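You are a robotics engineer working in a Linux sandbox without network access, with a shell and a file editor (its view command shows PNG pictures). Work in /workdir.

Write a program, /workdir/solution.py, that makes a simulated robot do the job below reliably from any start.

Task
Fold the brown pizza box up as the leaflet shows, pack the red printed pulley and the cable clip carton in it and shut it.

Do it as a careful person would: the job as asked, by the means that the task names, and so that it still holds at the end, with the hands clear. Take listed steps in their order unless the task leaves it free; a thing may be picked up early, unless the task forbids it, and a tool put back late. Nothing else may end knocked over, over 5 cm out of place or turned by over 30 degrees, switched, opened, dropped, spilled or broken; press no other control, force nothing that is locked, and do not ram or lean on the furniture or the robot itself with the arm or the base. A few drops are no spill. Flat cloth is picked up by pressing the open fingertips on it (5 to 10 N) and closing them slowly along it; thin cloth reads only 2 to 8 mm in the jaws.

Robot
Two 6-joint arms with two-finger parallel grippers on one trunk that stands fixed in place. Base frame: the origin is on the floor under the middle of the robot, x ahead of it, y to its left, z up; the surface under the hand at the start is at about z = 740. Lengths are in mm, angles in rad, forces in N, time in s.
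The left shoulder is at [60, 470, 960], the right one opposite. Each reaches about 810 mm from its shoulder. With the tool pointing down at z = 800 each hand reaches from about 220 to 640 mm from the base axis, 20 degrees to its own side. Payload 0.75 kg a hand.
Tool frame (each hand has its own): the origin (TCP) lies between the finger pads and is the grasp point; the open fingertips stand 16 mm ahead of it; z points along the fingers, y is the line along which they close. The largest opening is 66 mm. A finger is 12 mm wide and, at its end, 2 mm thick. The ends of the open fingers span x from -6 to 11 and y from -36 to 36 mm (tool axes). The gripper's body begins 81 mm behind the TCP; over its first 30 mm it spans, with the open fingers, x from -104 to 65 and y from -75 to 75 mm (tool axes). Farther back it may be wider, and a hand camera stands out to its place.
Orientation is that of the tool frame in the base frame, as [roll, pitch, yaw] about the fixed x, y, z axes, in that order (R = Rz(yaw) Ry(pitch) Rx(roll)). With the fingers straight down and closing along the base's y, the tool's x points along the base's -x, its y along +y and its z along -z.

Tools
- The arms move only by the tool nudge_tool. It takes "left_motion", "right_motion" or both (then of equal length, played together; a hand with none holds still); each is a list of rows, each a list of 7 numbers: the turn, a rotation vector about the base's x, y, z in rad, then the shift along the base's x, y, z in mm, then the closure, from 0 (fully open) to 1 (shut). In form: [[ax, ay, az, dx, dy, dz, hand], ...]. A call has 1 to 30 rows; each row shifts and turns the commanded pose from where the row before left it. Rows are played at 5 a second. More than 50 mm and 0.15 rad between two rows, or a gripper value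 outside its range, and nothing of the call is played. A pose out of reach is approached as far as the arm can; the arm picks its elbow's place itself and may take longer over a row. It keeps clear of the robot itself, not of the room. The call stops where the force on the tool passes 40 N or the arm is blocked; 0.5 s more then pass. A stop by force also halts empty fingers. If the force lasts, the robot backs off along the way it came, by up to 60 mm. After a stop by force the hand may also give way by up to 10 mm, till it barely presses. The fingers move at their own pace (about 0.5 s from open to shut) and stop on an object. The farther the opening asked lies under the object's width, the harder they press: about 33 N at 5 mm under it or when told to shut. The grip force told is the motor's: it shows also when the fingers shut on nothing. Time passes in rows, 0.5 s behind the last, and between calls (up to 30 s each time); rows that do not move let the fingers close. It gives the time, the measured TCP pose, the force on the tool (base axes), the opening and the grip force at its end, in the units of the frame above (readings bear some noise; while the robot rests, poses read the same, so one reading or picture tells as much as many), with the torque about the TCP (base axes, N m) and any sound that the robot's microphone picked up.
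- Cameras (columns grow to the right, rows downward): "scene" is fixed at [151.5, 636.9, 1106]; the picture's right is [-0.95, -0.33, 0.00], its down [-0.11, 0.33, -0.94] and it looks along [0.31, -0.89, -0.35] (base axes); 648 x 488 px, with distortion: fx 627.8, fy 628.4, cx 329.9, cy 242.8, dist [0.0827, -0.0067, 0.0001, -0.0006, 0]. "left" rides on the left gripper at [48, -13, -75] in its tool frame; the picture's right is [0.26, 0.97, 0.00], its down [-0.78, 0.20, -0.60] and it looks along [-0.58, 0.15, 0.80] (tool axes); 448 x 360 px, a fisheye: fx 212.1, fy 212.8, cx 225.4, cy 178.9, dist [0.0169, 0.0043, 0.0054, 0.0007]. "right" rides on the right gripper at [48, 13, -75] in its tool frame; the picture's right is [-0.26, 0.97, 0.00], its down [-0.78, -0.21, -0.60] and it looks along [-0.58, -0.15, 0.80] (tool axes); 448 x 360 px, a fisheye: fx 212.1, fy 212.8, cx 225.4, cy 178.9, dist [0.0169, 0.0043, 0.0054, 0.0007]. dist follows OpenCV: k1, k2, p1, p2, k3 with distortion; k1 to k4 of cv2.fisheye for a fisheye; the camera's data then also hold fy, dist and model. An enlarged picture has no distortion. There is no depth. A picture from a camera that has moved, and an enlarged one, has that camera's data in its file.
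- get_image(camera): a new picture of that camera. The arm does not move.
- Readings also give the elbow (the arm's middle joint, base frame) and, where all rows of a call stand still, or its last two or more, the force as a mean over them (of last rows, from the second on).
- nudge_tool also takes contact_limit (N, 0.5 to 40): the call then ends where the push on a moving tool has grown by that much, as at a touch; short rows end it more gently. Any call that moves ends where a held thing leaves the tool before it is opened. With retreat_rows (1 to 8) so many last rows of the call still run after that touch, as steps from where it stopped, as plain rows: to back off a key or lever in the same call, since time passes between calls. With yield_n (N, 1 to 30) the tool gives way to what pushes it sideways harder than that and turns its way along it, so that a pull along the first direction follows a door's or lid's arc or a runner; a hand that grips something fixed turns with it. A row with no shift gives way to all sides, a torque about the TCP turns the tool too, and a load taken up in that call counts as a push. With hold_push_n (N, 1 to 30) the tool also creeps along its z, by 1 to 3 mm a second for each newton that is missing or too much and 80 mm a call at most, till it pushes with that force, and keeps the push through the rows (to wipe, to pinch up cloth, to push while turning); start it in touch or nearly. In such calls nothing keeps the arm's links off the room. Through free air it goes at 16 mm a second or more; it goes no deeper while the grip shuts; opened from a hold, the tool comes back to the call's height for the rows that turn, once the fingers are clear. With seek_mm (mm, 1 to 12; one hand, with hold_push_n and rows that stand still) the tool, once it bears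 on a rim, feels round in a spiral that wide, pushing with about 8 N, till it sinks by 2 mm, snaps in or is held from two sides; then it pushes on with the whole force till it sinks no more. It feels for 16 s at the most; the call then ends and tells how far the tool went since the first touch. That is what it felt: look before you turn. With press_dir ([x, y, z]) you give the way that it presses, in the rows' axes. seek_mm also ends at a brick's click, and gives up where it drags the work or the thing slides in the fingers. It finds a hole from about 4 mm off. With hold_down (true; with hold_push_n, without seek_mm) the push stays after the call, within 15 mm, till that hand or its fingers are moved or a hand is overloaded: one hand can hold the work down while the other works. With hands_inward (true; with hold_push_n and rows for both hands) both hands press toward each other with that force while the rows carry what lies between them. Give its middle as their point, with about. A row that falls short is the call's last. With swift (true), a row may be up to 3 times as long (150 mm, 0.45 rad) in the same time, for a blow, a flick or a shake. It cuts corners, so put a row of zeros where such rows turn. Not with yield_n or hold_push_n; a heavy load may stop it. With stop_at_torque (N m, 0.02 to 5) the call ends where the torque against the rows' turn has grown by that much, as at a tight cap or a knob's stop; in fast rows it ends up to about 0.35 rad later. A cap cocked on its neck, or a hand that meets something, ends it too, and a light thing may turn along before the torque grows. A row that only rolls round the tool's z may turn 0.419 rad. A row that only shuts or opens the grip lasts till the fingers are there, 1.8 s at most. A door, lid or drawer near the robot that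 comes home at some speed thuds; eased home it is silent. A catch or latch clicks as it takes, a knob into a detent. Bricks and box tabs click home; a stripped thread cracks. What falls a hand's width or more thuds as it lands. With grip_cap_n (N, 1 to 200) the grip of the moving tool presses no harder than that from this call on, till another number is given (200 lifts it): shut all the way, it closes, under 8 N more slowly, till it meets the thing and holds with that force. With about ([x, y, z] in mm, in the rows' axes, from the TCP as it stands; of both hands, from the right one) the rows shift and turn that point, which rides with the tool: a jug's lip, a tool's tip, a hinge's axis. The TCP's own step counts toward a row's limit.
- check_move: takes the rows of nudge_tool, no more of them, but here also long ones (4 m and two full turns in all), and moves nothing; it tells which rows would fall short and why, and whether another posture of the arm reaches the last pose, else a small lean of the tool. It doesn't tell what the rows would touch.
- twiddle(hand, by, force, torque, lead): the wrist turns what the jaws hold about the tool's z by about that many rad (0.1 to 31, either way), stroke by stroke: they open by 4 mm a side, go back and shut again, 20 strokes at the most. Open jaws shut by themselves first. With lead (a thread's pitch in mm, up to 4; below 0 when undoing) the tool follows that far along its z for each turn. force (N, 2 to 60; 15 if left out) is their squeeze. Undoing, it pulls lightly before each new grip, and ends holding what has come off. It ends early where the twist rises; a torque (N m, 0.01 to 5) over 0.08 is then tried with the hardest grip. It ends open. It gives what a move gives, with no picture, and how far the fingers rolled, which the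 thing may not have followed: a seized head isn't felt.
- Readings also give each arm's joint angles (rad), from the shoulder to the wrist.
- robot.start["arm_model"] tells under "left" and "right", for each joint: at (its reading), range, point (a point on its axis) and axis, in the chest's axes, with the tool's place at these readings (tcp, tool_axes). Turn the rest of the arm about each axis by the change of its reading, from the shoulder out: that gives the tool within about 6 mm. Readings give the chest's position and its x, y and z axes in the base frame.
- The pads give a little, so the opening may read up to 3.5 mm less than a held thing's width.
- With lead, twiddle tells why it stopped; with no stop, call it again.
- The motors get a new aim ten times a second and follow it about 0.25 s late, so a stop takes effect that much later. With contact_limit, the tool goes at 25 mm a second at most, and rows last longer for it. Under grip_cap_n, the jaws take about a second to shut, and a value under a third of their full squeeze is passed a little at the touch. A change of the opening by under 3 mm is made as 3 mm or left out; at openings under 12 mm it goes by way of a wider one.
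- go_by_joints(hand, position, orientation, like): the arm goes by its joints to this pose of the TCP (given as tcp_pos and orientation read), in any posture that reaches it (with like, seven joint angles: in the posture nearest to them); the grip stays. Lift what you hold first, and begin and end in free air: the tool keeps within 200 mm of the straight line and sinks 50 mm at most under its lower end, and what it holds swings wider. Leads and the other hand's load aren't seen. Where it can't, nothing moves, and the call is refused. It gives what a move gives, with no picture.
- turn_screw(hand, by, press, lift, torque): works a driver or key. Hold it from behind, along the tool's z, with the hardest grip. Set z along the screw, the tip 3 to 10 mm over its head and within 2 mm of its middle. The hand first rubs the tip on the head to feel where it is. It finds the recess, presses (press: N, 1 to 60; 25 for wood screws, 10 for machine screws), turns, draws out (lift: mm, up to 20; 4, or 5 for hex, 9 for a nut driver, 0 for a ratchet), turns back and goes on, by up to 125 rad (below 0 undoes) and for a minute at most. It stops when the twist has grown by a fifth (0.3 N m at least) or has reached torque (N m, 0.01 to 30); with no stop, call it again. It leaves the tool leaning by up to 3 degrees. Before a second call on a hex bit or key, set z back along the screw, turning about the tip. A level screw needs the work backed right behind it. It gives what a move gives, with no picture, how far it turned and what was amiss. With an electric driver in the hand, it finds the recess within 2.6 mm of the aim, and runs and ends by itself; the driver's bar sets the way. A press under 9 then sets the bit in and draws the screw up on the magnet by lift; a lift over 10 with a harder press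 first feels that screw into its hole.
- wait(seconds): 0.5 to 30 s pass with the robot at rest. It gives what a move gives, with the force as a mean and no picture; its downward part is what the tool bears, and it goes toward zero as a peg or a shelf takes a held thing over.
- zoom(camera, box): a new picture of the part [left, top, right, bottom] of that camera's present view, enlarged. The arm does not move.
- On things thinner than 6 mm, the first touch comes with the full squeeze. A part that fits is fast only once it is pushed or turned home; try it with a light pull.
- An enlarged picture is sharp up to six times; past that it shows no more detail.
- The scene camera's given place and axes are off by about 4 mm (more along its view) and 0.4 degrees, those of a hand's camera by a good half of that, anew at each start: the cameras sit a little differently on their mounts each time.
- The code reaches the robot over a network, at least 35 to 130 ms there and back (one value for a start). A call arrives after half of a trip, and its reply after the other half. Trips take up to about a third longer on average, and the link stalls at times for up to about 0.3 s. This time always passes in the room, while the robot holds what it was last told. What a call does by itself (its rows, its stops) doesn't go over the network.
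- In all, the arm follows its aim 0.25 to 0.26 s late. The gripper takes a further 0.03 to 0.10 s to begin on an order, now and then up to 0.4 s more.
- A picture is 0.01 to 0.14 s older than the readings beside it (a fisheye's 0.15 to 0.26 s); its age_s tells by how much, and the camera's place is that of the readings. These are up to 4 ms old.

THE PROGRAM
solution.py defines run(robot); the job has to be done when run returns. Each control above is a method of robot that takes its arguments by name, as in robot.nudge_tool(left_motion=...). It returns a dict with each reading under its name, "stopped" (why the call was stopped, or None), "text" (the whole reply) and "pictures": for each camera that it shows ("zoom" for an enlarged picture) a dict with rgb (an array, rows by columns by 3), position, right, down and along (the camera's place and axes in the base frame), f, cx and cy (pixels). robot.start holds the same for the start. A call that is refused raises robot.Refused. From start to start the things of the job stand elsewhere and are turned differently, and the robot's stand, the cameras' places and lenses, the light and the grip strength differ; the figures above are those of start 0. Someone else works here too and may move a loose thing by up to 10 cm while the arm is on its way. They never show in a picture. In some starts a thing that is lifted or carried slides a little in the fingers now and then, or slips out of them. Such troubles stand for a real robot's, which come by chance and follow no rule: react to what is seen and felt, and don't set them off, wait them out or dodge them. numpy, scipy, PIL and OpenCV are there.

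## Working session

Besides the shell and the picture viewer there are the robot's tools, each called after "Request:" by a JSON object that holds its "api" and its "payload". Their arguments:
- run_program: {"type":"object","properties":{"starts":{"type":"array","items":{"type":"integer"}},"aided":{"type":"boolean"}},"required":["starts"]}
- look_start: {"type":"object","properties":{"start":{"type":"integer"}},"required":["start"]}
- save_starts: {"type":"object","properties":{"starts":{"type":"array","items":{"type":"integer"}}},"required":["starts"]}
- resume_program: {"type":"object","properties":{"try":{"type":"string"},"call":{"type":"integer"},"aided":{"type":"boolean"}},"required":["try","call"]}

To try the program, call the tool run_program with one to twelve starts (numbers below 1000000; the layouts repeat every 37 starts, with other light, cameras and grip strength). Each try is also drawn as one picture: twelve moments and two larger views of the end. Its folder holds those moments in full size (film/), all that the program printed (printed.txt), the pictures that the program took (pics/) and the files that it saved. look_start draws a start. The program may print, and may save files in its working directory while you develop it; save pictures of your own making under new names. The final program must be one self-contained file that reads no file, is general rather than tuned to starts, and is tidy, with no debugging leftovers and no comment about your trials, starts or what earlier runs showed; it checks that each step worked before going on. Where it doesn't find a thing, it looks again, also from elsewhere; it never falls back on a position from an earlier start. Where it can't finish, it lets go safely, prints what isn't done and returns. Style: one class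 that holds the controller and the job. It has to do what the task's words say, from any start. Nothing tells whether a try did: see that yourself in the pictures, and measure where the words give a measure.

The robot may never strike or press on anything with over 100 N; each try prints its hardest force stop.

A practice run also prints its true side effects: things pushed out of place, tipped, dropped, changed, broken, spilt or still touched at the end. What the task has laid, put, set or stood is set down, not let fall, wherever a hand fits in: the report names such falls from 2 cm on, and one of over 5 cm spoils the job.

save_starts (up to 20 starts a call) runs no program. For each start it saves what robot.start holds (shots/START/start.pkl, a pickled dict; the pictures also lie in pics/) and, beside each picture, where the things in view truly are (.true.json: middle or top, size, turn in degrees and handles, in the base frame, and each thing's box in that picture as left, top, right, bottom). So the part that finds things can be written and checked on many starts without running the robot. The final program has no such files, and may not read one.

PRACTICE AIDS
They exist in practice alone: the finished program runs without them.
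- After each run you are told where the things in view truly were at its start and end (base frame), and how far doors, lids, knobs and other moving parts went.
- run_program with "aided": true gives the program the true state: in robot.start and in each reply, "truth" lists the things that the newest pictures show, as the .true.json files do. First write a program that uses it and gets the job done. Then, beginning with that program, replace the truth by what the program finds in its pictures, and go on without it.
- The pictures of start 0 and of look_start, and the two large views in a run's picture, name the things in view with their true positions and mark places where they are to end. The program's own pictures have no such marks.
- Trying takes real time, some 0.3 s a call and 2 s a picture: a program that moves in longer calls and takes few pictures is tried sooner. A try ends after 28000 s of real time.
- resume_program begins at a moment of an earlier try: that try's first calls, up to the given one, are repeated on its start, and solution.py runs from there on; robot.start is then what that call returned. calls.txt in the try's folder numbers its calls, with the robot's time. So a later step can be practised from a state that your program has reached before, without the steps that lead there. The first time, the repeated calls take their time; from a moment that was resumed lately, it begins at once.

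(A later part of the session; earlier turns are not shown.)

```bash
cd /workdir/dev; wc -l p*.py; cat p3_vision.py
```

```text
  205 p1_head.py
  178 p2_motion.py
  322 p3_vision.py
  226 p4_job.py
   77 p5_pack.py
  368 p6_run.py
 1376 total

    # ------------------------------------------------------------------ seeing

    def start_estimate(self):
        self.state = np.zeros(47)
        hand = [0.006, 0.008, 0.008, 0.025, 0.025, 0.06] + [2.5] * 3 + [0.004] * 3
        self.spread = np.diag(np.array([1, 1, 1] + [0.05] * 14 + hand + hand + [1] * 6, float) ** 2)

    def joint_offsets(self, hand):
        return self.state[OFFSETS[hand]]

    def box_frame(self, state=None):
        x, y, yaw = (self.state if state is None else state)[:3]
        return frame(turn(EZ, yaw), (x, y, TABLE))

    def angle(self, panel):
        return self.state[CREASE[panel]]

    def loosen(self, indices, sigmas):
        """Admit that these numbers of the estimate may have changed."""
        indices = np.arange(len(self.state))[indices]
        self.spread[indices, indices] += np.square(sigmas)

    def expect(self, angles, sigma):
        """Take creases to stand at about these angles from now on."""
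        for panel, angle in angles.items():
            index = CREASE[panel]
            self.spread[index], self.spread[:, index] = 0, 0
            self.state[index], self.spread[index, index] = angle, sigma ** 2

    def folded(self, state=None, **angles):
        """For each panel, the transform from the flat blank to its place in the box frame."""
        state, poses = self.state if state is None else state, {"floor": np.eye(4)}
        for name, index in CREASE.items():
            parent, crease, axis, _ = PANELS[name]
            rotation, point = turn(axis, angles.get(name, state[index])), np.array([*crease, CARD / 2])
            poses[name] = poses[parent] @ frame(rotation, point - rotation @ point)
        return poses

    def picture(self, hand):
        """A picture of a hand's camera, with what the fits need of it. Pictures lag, so the arms settle first."""
        if not self.settled:
            self.dwell(0.5)
        shot = self.robot.get_image(camera=hand)["pictures"][hand]
        return self.prepared(hand, shot)

    def prepared(self, hand, shot):
        rgb = shot["rgb"].astype(np.float32) + 4
        bright = rgb.max(2)
        dark = (cv2.GaussianBlur(bright, (0, 0), 1) < 0.36 * np.percentile(bright, 80)).astype(np.uint8)
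        dark = cv2.dilate(cv2.morphologyEx(dark, cv2.MORPH_OPEN, np.ones((5, 5))), np.ones((5, 5)))
        axes = Rotation.from_matrix(np.column_stack([shot["right"], shot["down"], shot["along"]])).as_matrix()
        tool = self.read_pose(hand)
        return SimpleNamespace(
            hand=hand, lens=shot, rgb=rgb, tool=tool, mount=np.linalg.inv(tool) @ frame(axes, shot["position"]),
            jacobian=self.forward(hand, self.read_joints(hand))[1], width=self.opening(hand),
            brown=cv2.GaussianBlur(np.log(rgb[..., 0] / rgb[..., 2]), (0, 0), 0.8),
            light=cv2.GaussianBlur(np.log(rgb.mean(2)), (0, 0), 0.6), usable=(1 - dark).astype(np.float32))

    def camera(self, view, state=None):
        """The camera's true pose in the base frame."""
        state = self.state if state is None else state
        tool = nudged(view.tool, view.jacobian @ state[OFFSETS[view.hand]] + state[PLAY])
        return tool @ nudged(view.mount, state[MOUNT[view.hand]])

    def box_to_camera(self, view, state=None):
        return np.linalg.inv(self.camera(view, state)) @ self.box_frame(state)

    def in_camera(self, view, names, points, state):
        """Points of the flat blank, each on its named panel, in the camera's axes."""
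        to_camera, placed = self.box_to_camera(view, state), np.empty_like(points)
        for name, pose in self.folded(state).items():
            placed[names == name] = carry(to_camera @ pose, points[names == name])
        return placed

    def rings(self, state=None, heights=(0, CARD)):
        """The outlines of the panels' faces in the box frame."""
        return np.array([carry(pose, np.c_[RINGS[name], np.full(len(RINGS[name]), height)])
                         for name, pose in self.folded(state).items() for height in heights])

    def box_mask(self, view, state=None):
        """Where the box shows in the picture, by the estimate."""
        pixels = project(view.lens, carry(self.box_to_camera(view, state), self.rings(state)))
        return painted(view.brown.shape, pixels).astype(np.float32)

    def silhouette(self, view, state):
        """Points of the box's outline against its background: panel, point of the blank, pixel, normal."""
        names = np.concatenate([[name] * len(edges) for name, edges in EDGES.items()])
        points, tangents, outward = np.concatenate(list(EDGES.values())).transpose(1, 0, 2)

        def pixels_of(places):
            return project(view.lens, self.in_camera(view, names, places, state))

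        pixels = pixels_of(points)
        normals = (pixels_of(points + tangents) - pixels)[:, ::-1] * (1, -1)
        long_enough = np.linalg.norm(normals, axis=1) > 0.15
        normals /= np.linalg.norm(normals, axis=1)[:, None] + 1e-9
        mask = self.box_mask(view, state)
        normals *= np.where(sample(mask, (pixels + 5 * normals)[None])[0]
                            > sample(mask, (pixels - 5 * normals)[None])[0], -1, 1)[:, None]
        outer_face = np.sign(((pixels_of(points + EZ) - pixels) * normals).sum(1))
        points = points + np.outer(outer_face, EZ) * CARD / 2
        pixels = pixels_of(points)
        across = pixels[:, None] + normals[:, None] * np.array([-3, 2, 4])[:, None]
        inside, beside, beyond = sample(mask, across).T
        keep = (inside > 0.5) & (beside < 0.1) & (beyond < 0.1) & long_enough & (sample(view.usable, across).min(1) > 0.99)
        return names[keep], points[keep], pixels[keep], normals[keep]

    def fit(self, view, reaches, measure):
        """Refine the estimate on edges that measure(state, reach) finds; returns the share that fits."""
        self.spread[PLAY], self.spread[:, PLAY], self.state[PLAY] = 0, 0, 0
        self.loosen(PLAY, [0.5] * 3 + [0.003] * 3)
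        prior, state, knowledge = self.state, self.state.copy(), np.linalg.inv(self.spread)
        steps = np.r_[[0.05] * 17, [1e-4] * 6 + [0.05] * 3 + [1e-4] * 3 + [1e-4] * 6 + [0.05] * 3 + [1e-4] * 3,
                      [0.05] * 3 + [1e-4] * 3]
        active = np.r_[:17, OFFSETS[view.hand], MOUNT[view.hand], PLAY]
        for reach in reaches:
            residuals, expected = measure(state, reach)
            misfit = residuals(state)
            if len(misfit) < 12:
                return 0.0
            slopes = np.zeros((len(misfit), len(state)))
            for index in active:
                slopes[:, index] = (residuals(state + np.eye(len(state))[index] * steps[index]) - misfit) / steps[index]
            change = np.zeros(len(state))
            for _ in range(5):
                weights = 1 / (1 + ((misfit + slopes @ change) / (reach / 5)) ** 2) / max(1.0, reach / 4) ** 2
                normal = knowledge + slopes.T @ (slopes * weights[:, None])
                change = -np.linalg.solve(normal, slopes.T @ (weights * misfit) + knowledge @ (state - prior))
            state = state + change
        share = np.sum(np.abs(residuals(state)) < 1.2) / expected
        if share > GOOD_FIT:
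            self.state, self.spread = state, np.linalg.inv(normal)
        return share

    def fit_box(self, view, reach=12):
        def measure(state, reach):
            names, points, pixels, normals = self.silhouette(view, state)
            if not len(names):
                return lambda _: np.zeros(0), 1
            offsets, clear = strongest_step(view.brown, view.usable, pixels, normals, reach, 0.09, 1.0)
            edges = pixels + normals * offsets[:, None]
            return (lambda trial: ((project(view.lens, self.in_camera(view, names, points, trial)) - edges)
                                   * normals).sum(1)[clear]), len(names)

        self.loosen(OFFSETS[view.hand], [0.001, 0.0015, 0.0015, 0.004, 0.004, 0.006])
        return self.fit(view, [r for r in (28, 20, 12, 8, 5, 3) if r <= reach], measure)

    def gauge(self, view, panel, angles):
        """Of these angles, the one at which a panel's free edges lie on the picture's edges, and how well they do."""
        _, crease, axis, _ = PANELS[panel]
        edges = EDGES[panel][np.abs((EDGES[panel][:, 0, :2] - crease) @ np.cross(EZ, axis)[:2]) > 8]
        to_camera, scores = self.box_to_camera(view), []
        for angle in angles:
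            pose = to_camera @ self.folded(**{panel: angle})[panel]
            pixels, ahead = (project(view.lens, carry(pose, points)) for points in (edges[:, 0], edges[:, 0] + edges[:, 1]))
            normals = (ahead - pixels)[:, ::-1] * (1, -1)
            lengths = np.linalg.norm(normals, axis=1)
            line = pixels[:, None] + (normals / (lengths[:, None] + 1e-9))[:, None] * np.arange(-4, 4.1)[:, None]
            light, brown = sample(view.light, line), sample(view.brown, line)
            step = np.maximum(np.abs(light[:, 3:] - light[:, :-3]) / 0.25, np.abs(brown[:, 3:] - brown[:, :-3]) / 0.2)
            clear = np.clip(step * (1 - (np.arange(6) - 2.5) ** 2 / 25), 0, 1).max(1)
            scores.append(np.sum((clear - 0.45) * np.minimum(lengths, 1.5) * (sample(view.usable, line).min(1) > 0.99)))
        scores = np.array(scores) / len(edges)
        best = scores.argmax()
        near = (np.abs(angles - angles[best]) < 10) * np.clip(scores - 0.8 * scores[best], 0, None) + 1e-9 * (angles == angles[best])
        return np.average(angles, weights=near), scores[best]

    def fit_fingers(self, view):
        """Find the camera's place on its mount from the outline of the open fingers."""
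        back, lines = np.arange(2, 34, 2.0), []
        for sign in (-1, 1):
            half, middle = view.width / 2, (4, sign * (view.width / 2 + 4), -4)
            for x, y, z in ((9 + 0.21 * back, half + 1.2 + 0.46 * back, 16 - back),
                            (-1 - 0.385 * back, half + 0.083 * back, 16 - back),
                            (np.arange(1.0, 8), np.full(7, half), np.full(7, 16))):
                line = np.c_[x, sign * y, z]
                lines.append(np.stack([line, line + (line[1] - line[0]), np.tile(middle, (len(line), 1))]))
        lines = np.concatenate(lines, 1)

        def pixels_of(points, state):
            return project(view.lens, carry(np.linalg.inv(nudged(view.mount, state[MOUNT[view.hand]])), points))

        def measure(state, reach):
            pixels, ahead, inside = pixels_of(lines, state)
            normals = (ahead - pixels)[:, ::-1] * (1, -1)
            normals *= (np.sign(((pixels - inside) * normals).sum(1)) / np.linalg.norm(normals, axis=1))[:, None]
            level = cv2.GaussianBlur(view.rgb.mean(2), (0, 0), 0.6) / np.percentile(view.rgb.mean(2), 80)
            offsets, clear = strongest_step(-level, np.ones_like(level), pixels, normals, reach, 0.15)
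            edges = pixels + normals * offsets[:, None]
            return (lambda trial: ((pixels_of(lines[0], trial) - edges) * normals).sum(1)[clear]), len(pixels)

        return self.fit(view, (12, 8, 5, 3), measure)

    def from_above(self, view, image, height, low, high, cell):
        """An image laid out on a level plane: rows run along the base's x, columns along its y."""
        x, y = np.meshgrid(np.arange(low[0], high[0], cell), np.arange(low[1], high[1], cell), indexing="ij")
        plane = np.stack([x, y, np.full(x.shape, TABLE + height)], -1)
        return sample(image, project(view.lens, carry(np.linalg.inv(self.camera(view)), plane)))

    def table_tint(self, view):
        brown, seen = (self.from_above(view, image, 0, (260, -250), (640, 250), 5) for image in (view.brown, view.usable))
        return np.percentile(brown[seen > 0.99], 15) if (seen > 0.99).any() else np.median(view.brown)

    def coverage(self, views):
        """A function that tells how well the box at a place, folded as the estimate has it, covers what looks like card."""
        rings, laid_out = self.rings(heights=(0,))[:, ::2], []
        for view in views:
            tint = view.brown - self.table_tint(view)
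            evidence = np.clip((tint - 0.2) / 0.1, -1, 1) * view.usable * np.where(tint > 1, -1, 1)
            laid_out.append((view.lens, np.linalg.inv(self.camera(view)), np.ascontiguousarray(evidence[::4, ::4])))
        card = sum(evidence.clip(0).sum() for _, _, evidence in laid_out) + 1

        def score(place):
            box = self.box_frame(place)
            return sum(evidence[painted(evidence.shape, project(lens, carry(to_camera @ box, rings)) / 4) > 0].sum()
                       for lens, to_camera, evidence in laid_out) / card

        return score

    def find_box(self, views, yaws):
        """Search the table for the box at about these yaws, and let the estimate start from the best place."""
        covered = self.coverage(views)

        def score(place):
            return covered(place) if min(yaws) - 15 < place[2] < max(yaws) + 15 else -np.inf

        grid = sorted(product(range(260, 541, 40), range(-200, 281, 40), yaws), key=score)
        self.state[:3] = max((climb(score, place, np.ones(3), (16, 8, 4, 2)) for place in grid[-6:]), key=score)
        self.loosen(slice(0, 3), [40, 40, 10])

    def measure_room(self, views):
        """Where the table's orange edging runs near the robot and to the left, and the caddy stands to the right."""
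        low, high, orange, teal = np.array([150, -600]), np.array([620, 560]), 0, 0
        for view in views:
            red, green, blue = np.log(view.rgb).transpose(2, 0, 1)
            edging = (view.brown - self.table_tint(view) > 0.6) & (red - green < 0.6)
            caddy = (green - red > 0.5) & (green - blue > -0.3)
            orange = np.maximum(orange, self.from_above(view, edging * view.usable, 0, low, high, 2))
            teal = np.maximum(teal, self.from_above(view, caddy * view.usable, 0, low, high, 2))
        x, y = np.arange(low[0], high[0], 2), np.arange(low[1], high[1], 2)
        near = x[((orange[:, abs(y) < 350] > 0.5).sum(1) > 12) & (x < 320)]
        left = y[((orange[x > 320] > 0.5).sum(0) > 12) & (y > 100)]
        right = y[((teal > 0.5).sum(0) > 12) & (y < -150)]
        return SimpleNamespace(near=near.max(initial=200), left=left.min(initial=450), right=right.max(initial=-500))

    def look(self, hand, reach=12):
        """Take a picture and bring the estimate up to date with it."""
        view = self.picture(hand)
        self.loosen(slice(0, 3), [2, 2, 0.7])
        if self.fit_box(view, reach) <= GOOD_FIT:
            raise Trouble("the box does not look as expected")
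        return view

    def judge(self, views, guesses, yaws=()):
        """Adopt the guess of crease angles that fits the pictures best and return its index. With yaws, search anew."""
        before, outcomes = (self.state, self.spread), []
        for guess in guesses:
            self.state, self.spread = before[0].copy(), before[1].copy()
            self.expect(guess, 8)
            self.loosen(slice(0, 3), [3, 3, 1.5])
            if len(yaws):
                self.find_box(views, yaws)
            shares = [self.fit_box(view, 28 if len(yaws) else 20) for view in views]
            strayed = max((abs(self.angle(panel) - angle) for panel, angle in guess.items()), default=0)
            merit = np.mean(shares) + 2 * self.coverage(views)(self.state[:3]) - (strayed / 50) ** 2
            outcomes.append((max(shares) > GOOD_FIT, merit, self.state, self.spread))
        best = max(range(len(outcomes)), key=lambda index: outcomes[index][:2])
        if not outcomes[best][0]:
            self.state, self.spread = before
            raise Trouble("the box does not look as expected")
        self.state, self.spread = outcomes[best][2:]
        return best

    def read_crease(self, view, panel, low, high):
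        """A crease's angle, measured anew if the picture shows the panel's edges clearly."""
        angle, clarity = self.gauge(view, panel, np.arange(low, high, 2.0))
        if clarity > 0.22:
            self.expect({panel: angle}, 3)
        return self.angle(panel)

    def find_item(self, view, name, floor=0.0, yaws=range(0, 360, 30)):
        """The best match for a thing to pack in this picture: its quality, and x, y and yaw in the base frame."""
        item, top = ITEMS[name], floor + ITEM_HEIGHT
        balanced = view.rgb / np.median(view.rgb[view.rgb[..., 2] >= np.percentile(view.rgb[..., 2], 85)], 0)
        tint = np.log(balanced[..., item.channel] / np.delete(balanced, item.channel, 2).max(2))
        colour = np.clip((cv2.GaussianBlur(tint, (0, 0), 0.7) - item.levels[0]) / np.ptp(item.levels), 0, 1)
        colour = colour * (balanced.max(2) > 0.2)
        evidence = (colour - (1 - colour) * view.usable).astype(np.float32)
        low, eye = np.array([200, -420]), self.camera(view)[:3, 3]
        blobs = cv2.connectedComponentsWithStats((self.from_above(view, evidence, top, low, (780, self.room.left), 2) > 0.2).astype(np.uint8))
        best = (0.0, None)
        for area, middle in zip(blobs[2][1:, cv2.CC_STAT_AREA] * 4, blobs[3][1:, ::-1] * 2 + low):
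            if not 300 < area < 7000:
                continue
            corner = middle - 90
            patch = cv2.morphologyEx(self.from_above(view, evidence, top, corner, corner + 179.5, 1), cv2.MORPH_CLOSE, np.ones((5, 5)))

            def mask_at(place):
                def drawn(outline, depth=0.0):
                    points = np.array(outline) @ turn(EZ, place[2])[:2, :2].T + place[:2]
                    points = points + (eye[:2] - points) * depth / (eye[2] - TABLE - top + depth)
                    return np.round((points - corner)[:, ::-1] * 16).astype(np.int32)

                mask = np.zeros(patch.shape, np.uint8)
                cv2.fillConvexPoly(mask, cv2.convexHull(np.r_[drawn(item.outline), drawn(item.outline, ITEM_HEIGHT)]), 1, shift=4)
                if item.plain:
                    cv2.fillConvexPoly(mask, drawn(item.plain), 0, shift=4)
                return mask > 0

            def score(place):
                return patch[mask_at(place)].sum()

            starts = [np.r_[middle - turn(EZ, yaw)[:2, 0] * 7, yaw] for yaw in yaws] if item.plain else [np.r_[middle, 0]]
            steps = np.array([1, 1, 1.5 if item.plain else 0])
            place = max((climb(score, start, steps, (8, 4)) for start in starts), key=score)
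            place = climb(score, place, steps, (2, 1, 0.5))
            mask = mask_at(place)
            around = (cv2.dilate(mask.astype(np.uint8), np.ones((25, 25))) > 0) & ~mask
            quality = np.clip(patch[mask], 0, 1).sum() / (mask.sum() + ((patch[around] + 1) / 2).sum())
            best = max(best, (quality, place), key=lambda found: found[0])
        return best
```

```bash
cd /workdir/dev; cat p1_head.py p2_motion.py
```

```text
"""Fold the pizza box as its leaflet shows, pack the pulley and the carton, and shut it.

Lengths are in mm, forces in N. The box frame has its origin under the middle of the box's floor,
X toward the far side wall and Y toward the front wall.
"""
import re
from contextlib import suppress
from itertools import product
from types import SimpleNamespace

import cv2
import numpy as np
from scipy.spatial.transform import Rotation

HANDS = ("left", "right")
OTHER = {"left": "right", "right": "left"}
OUTWARD = {"left": 1, "right": -1}
TABLE = 740.0
CARD = 2.6
EX, EY, EZ = np.eye(3)

# The arms: joints in use, their dead band from friction (rad) and their stiffness (N mm / rad).
JOINTS = [0, 1, 3, 4, 5, 6]
DEAD_BAND = np.array([3.0, 11.5, 7.0, 3.0, 4.0, 2.0]) * 1e-3
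STIFFNESS = np.array([65.0, 240.0, 380.0, 50.0, 120.0, 40.0]) * 1e3
WRIST, LEAST_BEND = 4, 0.1
SPAN = 66.0
TIP = np.array([4.0, 0.0, 16.0])
HOLD, SHOVE = 23.0, 15.0
GOOD_FIT = 0.55


def mirrored(half):
    return half + [(-x, y) for x, y in reversed(half)]


# The blank lying flat: panel -> parent, a point of its crease, the axis that folds it up, its outline.
PANELS = {
    "floor": (None, (0, 0), EZ, mirrored([(81.5, -86.6), (81.5, 86.6)])),
    "front": ("floor", (0, 86.6), EX, mirrored([(81.5, 86.6), (81.5, 135.6)])),
    "rim": ("front", (0, 135.6), EX, mirrored([(78.7, 135.6), (78.7, 142.5)])),
    "inner": ("rim", (0, 142.5), EX, mirrored([(78.7, 142.5), (75.5, 189.1), (61.5, 189.1), (60, 192),
                                               (28.5, 192), (27, 189.1)])),
    "back": ("floor", (0, -86.6), -EX, mirrored([(81.5, -135.7), (81.5, -86.6)])),
    "lid": ("back", (0, -135.7), -EX, mirrored([(77.4, -298.7), (77.4, -135.7)])),
    "flap": ("lid", (0, -298.7), -EX, mirrored([(60.5, -339), (72, -298.7)])),
}
SIDES = {"near": -1, "far": 1}
for _side, _sign in SIDES.items():
    for _part, _parent, _crease, _axis, _outline in (
        ("wall", "floor", (81.5, 0), -_sign * EY, [(81.5, -83.3), (130.5, -83.3), (130.5, 83.3), (81.5, 83.3)]),
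        ("front ear", _side + " wall", (0, 83.3), EX,
         [(84.5, 83.3), (128.5, 83.3), (128.5, 122.3), (118, 142.6), (84.5, 142.6)]),
        ("back ear", _side + " wall", (0, -83.3), -EX,
         [(84.5, -140.3), (118.5, -140.3), (128.5, -120.5), (128.5, -83.3), (84.5, -83.3)]),
        ("wing", "lid", (77.4, 0), -_sign * EY,
         [(77.4, -290.9), (118, -276.4), (118, -187.4), (110, -171), (100, -156), (89, -146.5), (77.4, -141.8)]),
    ):
        PANELS[f"{_side} {_part}"] = (_parent, (_sign * _crease[0], _crease[1]), _axis,
                                      [(_sign * x, y) for x, y in _outline][::_sign])

# The things to pack: the colour channel that marks them, their outline, the part of their top that lacks
# that colour, their width in the jaws and their place along Y in the box.
ITEM_HEIGHT = 17.0
ITEMS = {
    "carton": SimpleNamespace(channel=2, levels=(0.2, 0.36), outline=mirrored([(21, -35), (21, 35)]),
                              plain=[(-21, -35), (7, -35), (7, 35), (-21, 35)], width=42, slot=-46),
    "pulley": SimpleNamespace(channel=0, levels=(0.5, 0.8), plain=None, width=48, slot=14,
                              outline=[(24 * np.cos(a), 24 * np.sin(a)) for a in np.arange(16) * np.pi / 8]),
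}

# The estimate: the box's x, y and yaw, each crease's angle, and for each hand the offsets of its joints
# and of its camera on the mount. The last six numbers take up the play of the arm in a single picture.
CREASE = {name: 2 + index for index, name in enumerate(PANELS) if index}
OFFSETS = {"left": slice(17, 23), "right": slice(29, 35)}
MOUNT = {"left": slice(23, 29), "right": slice(35, 41)}
PLAY = slice(41, 47)


class Trouble(Exception):
    """A step that can't be finished."""


class Slip(Trouble):
    """Something has left the fingers."""


def unit(v):
    v = np.asarray(v, float)
    return v / np.linalg.norm(v)


def spin(vector):
    return cv2.Rodrigues(np.asarray(vector, float))[0]


def turn(axis, degrees):
    return spin(np.asarray(axis, float) * np.radians(degrees))


def rotvec(matrix):
    return Rotation.from_matrix(matrix).as_rotvec()


def frame(rotation=np.eye(3), position=(0, 0, 0)):
    pose = np.eye(4)
    pose[:3, :3], pose[:3, 3] = rotation, position
    return pose


def carry(pose, points):
    return np.asarray(points, float) @ pose[:3, :3].T + pose[:3, 3]


def nudged(pose, twist):
    return frame(spin(twist[3:]) @ pose[:3, :3], pose[:3, 3] + twist[:3])


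def raised(waypoint, height):
    return SimpleNamespace(**{**vars(waypoint), "pose": nudged(waypoint.pose, np.r_[height * EZ, 0, 0, 0])})


def twist_between(a, b):
    return np.r_[b[:3, 3] - a[:3, 3], rotvec(b[:3, :3] @ a[:3, :3].T)]


def attitude(yaw, lean_x=0.0, lean_y=0.0):
    """Fingers down, closing along Y turned by yaw, the wrist leaning toward +X and +Y (degrees)."""
    return turn(EX, -lean_y) @ turn(EY, lean_x) @ turn(EZ, yaw) @ np.diag([-1.0, 1.0, -1.0])


def project(lens, points):
    """Pixels of points given in the axes of a fisheye camera."""
    radius = np.hypot(points[..., 0], points[..., 1]) + 1e-9
    angle = np.arctan2(radius, points[..., 2])
    bent = angle * np.polyval([*lens["dist"][3::-1], 1], angle ** 2) / radius
    return points[..., :2] * bent[..., None] * (lens["f"], lens["fy"]) + (lens["cx"], lens["cy"])


def sample(image, pixels):
    pixels = np.clip(pixels, -9, 2000).astype(np.float32)
    return cv2.remap(image, pixels[..., 0], pixels[..., 1], cv2.INTER_LINEAR)


def strongest_step(image, usable, pixels, normals, reach, least, most=np.inf):
    """Along each normal, how far off the image drops most steeply, and whether that is a clear edge."""
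    offsets = np.arange(-reach - 2, reach + 2.01, 0.5)
    line = pixels[:, None] + normals[:, None] * offsets[:, None]
    values, valid = sample(image, line), sample(usable, line) > 0.99
    drop = (values[:, :-6] - values[:, 6:]) * (valid[:, :-6] & valid[:, 3:-3] & valid[:, 6:])
    drop[drop > most] = 0
    nearness = 1 - 0.3 * (offsets[4:-4] / reach) ** 2
    best, row = (drop[:, 1:-1] * nearness).argmax(1) + 1, np.arange(len(pixels))
    before, peak, after = drop[row, best - 1], drop[row, best], drop[row, best + 1]
    fine = np.clip(0.25 * (before - after) / np.minimum(before - 2 * peak + after, -1e-6), -0.5, 0.5)
    return offsets[best + 3] + fine, (peak > least) & (before > 0) & (after > 0)


def climb(score, start, steps, scales):
    """Step each number up and down, in ever smaller steps, as long as the score grows."""
    best, value = np.array(start, float), score(start)
    for scale in scales:
        for _ in range(8):
            before = value
            for step in np.diag(steps)[np.flatnonzero(steps)] * scale:
                for trial in (best + step, best - step):
                    gained = score(trial)
                    if gained > value:
                        best, value = trial, gained
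                        break
            if value == before:
                break
    return best


def painted(shape, polygons):
    mask = np.zeros(shape, np.uint8)
    for polygon in np.round(polygons * 8).astype(np.int32):
        cv2.fillPoly(mask, [polygon], 1, shift=3)
    return mask


def ring(outline, count=48):
    """A fixed number of points round an outline, its corners among them."""
    corners = np.array([*outline, outline[0]], float)
    steps = np.minimum(np.arange(count) / (count // len(outline)), len(outline))
    return np.column_stack([np.interp(steps, np.arange(len(corners)), values) for values in corners.T])


def along_outline(outline, step):
    """Points along a counter-clockwise outline, with their tangents and outward normals."""
    outline, found = np.array(outline, float), []
    for a, b in zip(outline, np.roll(outline, -1, 0)):
        length = np.linalg.norm(b - a)
        if length > 8:
            count, (tx, ty) = max(1, int(length / step)), (b - a) / length
            for share in (np.arange(count) + 0.5) / count:
                found.append([[*(a + (b - a) * share), CARD / 2], [tx, ty, 0], [ty, -tx, 0]])
    return np.array(found).reshape(-1, 3, 3)


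GROUND = frame(position=TABLE * EZ)
RINGS = {name: ring(panel[3]) for name, panel in PANELS.items()}
EDGES = {name: along_outline(panel[3], 6) for name, panel in PANELS.items()}


class Job:
    def __init__(self, robot):
        self.robot = robot
        self.reading = robot.start
        self.arms = {hand: self.make_arm(hand) for hand in HANDS}
        self.start_estimate()
        self.bearing, self.clicks, self.room, self.doubts = np.zeros(3), 0, None, []
        self.locked = self.settled = False
        for hand, arm in self.arms.items():
            arm.goal = self.pose(hand)

    # ------------------------------------------------------------------ the arms

    def make_arm(self, hand):
        model, chest = self.reading["arm_model"][hand], np.array(self.reading["chest position"])
        axes = np.array(model["axis"])[JOINTS]
        home = np.array(model["at"])[JOINTS]
        tool = Rotation.from_matrix(np.array(model["tool_axes"]).T).as_matrix()
        limits = np.array(model["range"])[JOINTS]
        limits[WRIST, 0] = LEAST_BEND
        return SimpleNamespace(
            home=home, limits=limits, points=np.array(model["point"])[JOINTS] + chest,
            axes=axes / np.linalg.norm(axes, axis=1)[:, None], tool=frame(tool, np.array(model["tcp"]) + chest),
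            joints=home, command=self.read_pose(hand), goal=None, heading=np.zeros(6), bias=np.zeros(6),
            push=np.zeros(3), width=SPAN)

    def read_pose(self, hand):
        rotation = Rotation.from_euler("xyz", self.reading[hand + "_orientation"]).as_matrix()
        return frame(rotation, self.reading[hand + "_tcp_pos"])

    def read_joints(self, hand):
        return np.array(self.reading[hand + "_joint angles"])[JOINTS]

    def force(self, hand):
        return np.array(self.reading[hand + "_force"])

    def opening(self, hand):
        return self.reading[hand + "_gripper_width"]

    def forward(self, hand, joints):
        """The tool's pose and Jacobian at these joint angles."""
        arm, pose, axes, points = self.arms[hand], np.eye(4), [], []
        for axis, point, angle in zip(arm.axes, arm.points, joints - arm.home):
            axes.append(pose[:3, :3] @ axis)
            points.append(carry(pose, point))
            rotation = spin(axis * angle)
            pose = pose @ frame(rotation, point - rotation @ point)
        pose, axes = pose @ arm.tool, np.array(axes)
        return pose, np.vstack([np.cross(axes, pose[:3, 3] - points).T, axes.T])

    def inverse(self, hand, pose, joints):
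        """Joint angles for a pose, sought from the given ones; their Jacobian; what is missing in mm."""
        scale = np.array([1, 1, 1, 200, 200, 200.0])
        for _ in range(30):
            now, jacobian = self.forward(hand, joints)
            error = twist_between(now, pose) * scale
            if np.abs(error).max() < 0.02:
                break
            weighted = jacobian * scale[:, None]
            step = np.linalg.solve(weighted.T @ weighted + 9 * np.eye(6), weighted.T @ error)
            joints = joints + step * min(1, 0.3 / np.abs(step).max())
        return joints, jacobian, np.abs(error).max()

    def pose(self, hand):
        """Where the tool truly is, by its reading and the offsets found for its joints."""
        jacobian = self.forward(hand, self.read_joints(hand))[1]
        return nudged(self.read_pose(hand), jacobian @ self.joint_offsets(hand))

    def tip(self, hand, finger=0):
        """A fingertip (finger -1 or 1), or the point between both, in the box frame."""
        point = TIP + EY * finger * self.opening(hand) / 2
        return carry(np.linalg.inv(self.box_frame()) @ self.pose(hand), point)

    def aim(self, point, rotation, width=0.0, finger=0, stride=45.0, push=(0, 0, 0), base=None):
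        """A waypoint that brings a fingertip to a point of the box frame, pushing with a force."""
        base = self.box_frame() if base is None else base
        position = np.asarray(point, float) - rotation @ (TIP + EY * finger * width / 2)
        return SimpleNamespace(pose=base @ frame(rotation, position), width=width, stride=stride,
                               push=base[:3, :3] @ np.asarray(push, float))

    def shifted(self, hand, shift=(0, 0, 0), width=None, stride=45.0, push=(0, 0, 0)):
        """A waypoint at the hand's present goal, shifted along the box frame's axes."""
        arm, axes = self.arms[hand], self.box_frame()[:3, :3]
        return SimpleNamespace(pose=nudged(arm.goal, np.r_[axes @ shift, 0, 0, 0]), stride=stride,
                               width=arm.width if width is None else width, push=axes @ np.asarray(push, float))

    def rows_for(self, hand, waypoints):
        """The rows that take a hand through the waypoints, each with the arm's state after it."""
        arm, rows = SimpleNamespace(**vars(self.arms[hand])), []
        for point in waypoints:
            start, start_push, way = arm.goal, arm.push, twist_between(arm.goal, point.pose)
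            count = int(max(1, np.ceil(np.linalg.norm(way[:3]) / point.stride - 0.01),
                            np.ceil(np.linalg.norm(way[3:]) / 0.13)))
            for share in np.arange(1, count + 1) / count:
                pose = nudged(start, way * share)
                joints, jacobian, missing = self.inverse(hand, pose, arm.joints)
                if missing > 3 or (joints < arm.limits[:, 0]).any() or (joints > arm.limits[:, 1]).any():
                    raise Trouble(f"the {hand} hand can't reach {pose[:3, 3].round()}")
                arm.heading = np.clip(arm.heading + (joints - arm.joints) / 0.0015, -1, 1)
                arm.joints, arm.goal, arm.push = joints, pose, start_push + (point.push - start_push) * share
                lead = arm.bias + DEAD_BAND * arm.heading - self.joint_offsets(hand) + jacobian[:3].T @ arm.push / STIFFNESS
                command = self.forward(hand, joints + lead)[0] @ np.linalg.inv(self.forward(hand, joints)[0]) @ pose
                step = twist_between(arm.command, command)
                parts = int(max(1, np.ceil(np.linalg.norm(step[:3]) / 49.5), np.ceil(np.linalg.norm(step[3:]) / 0.148)))
                for _ in range(parts):
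                    arm.command, arm.width = nudged(arm.command, step / parts), point.width
                    row = [*(step[3:] / parts), *(step[:3] / parts), 1 - point.width / SPAN]
                    rows.append(([float(value) for value in row], dict(vars(arm))))
        return rows

    def move(self, tracks, free=False, **options):
        """Play waypoints (hand -> list) together. A hand that ends in free air learns how far it sags."""
        plans = {hand: self.rows_for(hand, waypoints) for hand, waypoints in tracks.items()}
        count = max(map(len, plans.values()))
        for plan in plans.values():
            plan += [([0.0] * 6 + plan[-1][0][6:], plan[-1][1])] * (count - len(plan))
        for first in range(0, count, 30):
            motion = {hand + "_motion": [row for row, _ in plan[first:first + 30]] for hand, plan in plans.items()}
            try:
                self.reading, self.settled = self.robot.nudge_tool(**motion, **options), False
            except self.robot.Refused as refusal:
                raise Trouble(f"a move was refused: {refusal}") from refusal
            for hand, plan in plans.items():
                vars(self.arms[hand]).update(plan[:first + 30][-1][1])
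            self.clicks += self.reading["text"].count("click")
            if self.reading["stopped"]:
                for hand in HANDS:
                    self.start_afresh(hand)
                raise (Slip if "left the tool" in self.reading["stopped"] else Trouble)(self.reading["stopped"])
            shortfall = max(map(float, re.findall(r"short by ([\d.]+) mm", self.reading["text"])), default=0)
            if shortfall > 5 + max(np.linalg.norm(self.arms[hand].push) for hand in tracks):
                raise Trouble("a hand fell short of its way")
        for hand in tracks if free else ():
            if np.linalg.norm(self.force(hand)) < 12:
                self.learn_sag(hand)

    def dwell(self, seconds):
        if seconds:
            self.reading, self.settled = self.robot.wait(seconds=seconds), True

    def press_on(self, tracks):
        """Move to single waypoints even if card slides out from between the fingers, which ends a call."""
        for _ in range(3):
            with suppress(Slip):
                return self.move(tracks)
        return self.move(tracks)

    def start_afresh(self, hand):
        """After a stop the robot's command is the measured pose."""
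        arm = self.arms[hand]
        arm.command, arm.goal, arm.joints = self.read_pose(hand), self.pose(hand), self.read_joints(hand)
        arm.heading, arm.push = np.zeros(6), np.zeros(3)

    def learn_sag(self, hand):
        arm = self.arms[hand]
        jacobian = self.forward(hand, arm.joints)[1] * np.array([1, 1, 1, 200, 200, 200.0])[:, None]
        error = twist_between(self.pose(hand), arm.goal) * [1, 1, 1, 200, 200, 200]
        change = np.linalg.solve(jacobian.T @ jacobian + 900 * np.eye(6), jacobian.T @ error)
        arm.bias = np.clip(arm.bias + 0.7 * change, -0.04, 0.04)

    def lag(self, hand):
        """How far the tool is from its goal, along the box frame's axes."""
        return self.box_frame()[:3, :3].T @ (self.pose(hand)[:3, 3] - self.arms[hand].goal[:3, 3])

    def touch_down(self, hand, height, push, finger=0):
        """Lower a fingertip onto a surface at about this height of the box frame and keep pushing on it."""
        arm, before, feel = self.arms[hand], self.force(hand)[2], (0, 0, -4)
        slope = np.abs(arm.goal[2, 0]) * 8.5
        gap = self.tip(hand, finger)[2] - self.lag(hand)[2] - height - slope - 1
        self.move({hand: [self.shifted(hand, (0, 0, -gap), stride=12), self.shifted(hand, (0, 0, -gap), push=feel)]})
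        for _ in range(8):
            if self.force(hand)[2] - before > 5:
                arm.goal, arm.joints, arm.heading = self.pose(hand), self.read_joints(hand), np.zeros(6)
                self.move({hand: [self.shifted(hand, push=-push * EZ)] * 4})
                return self.tip(hand, finger)[2]
            self.move({hand: [self.shifted(hand, (0, 0, -2), push=feel)]})
        raise Trouble(f"the {hand} hand finds nothing to bear on")
```

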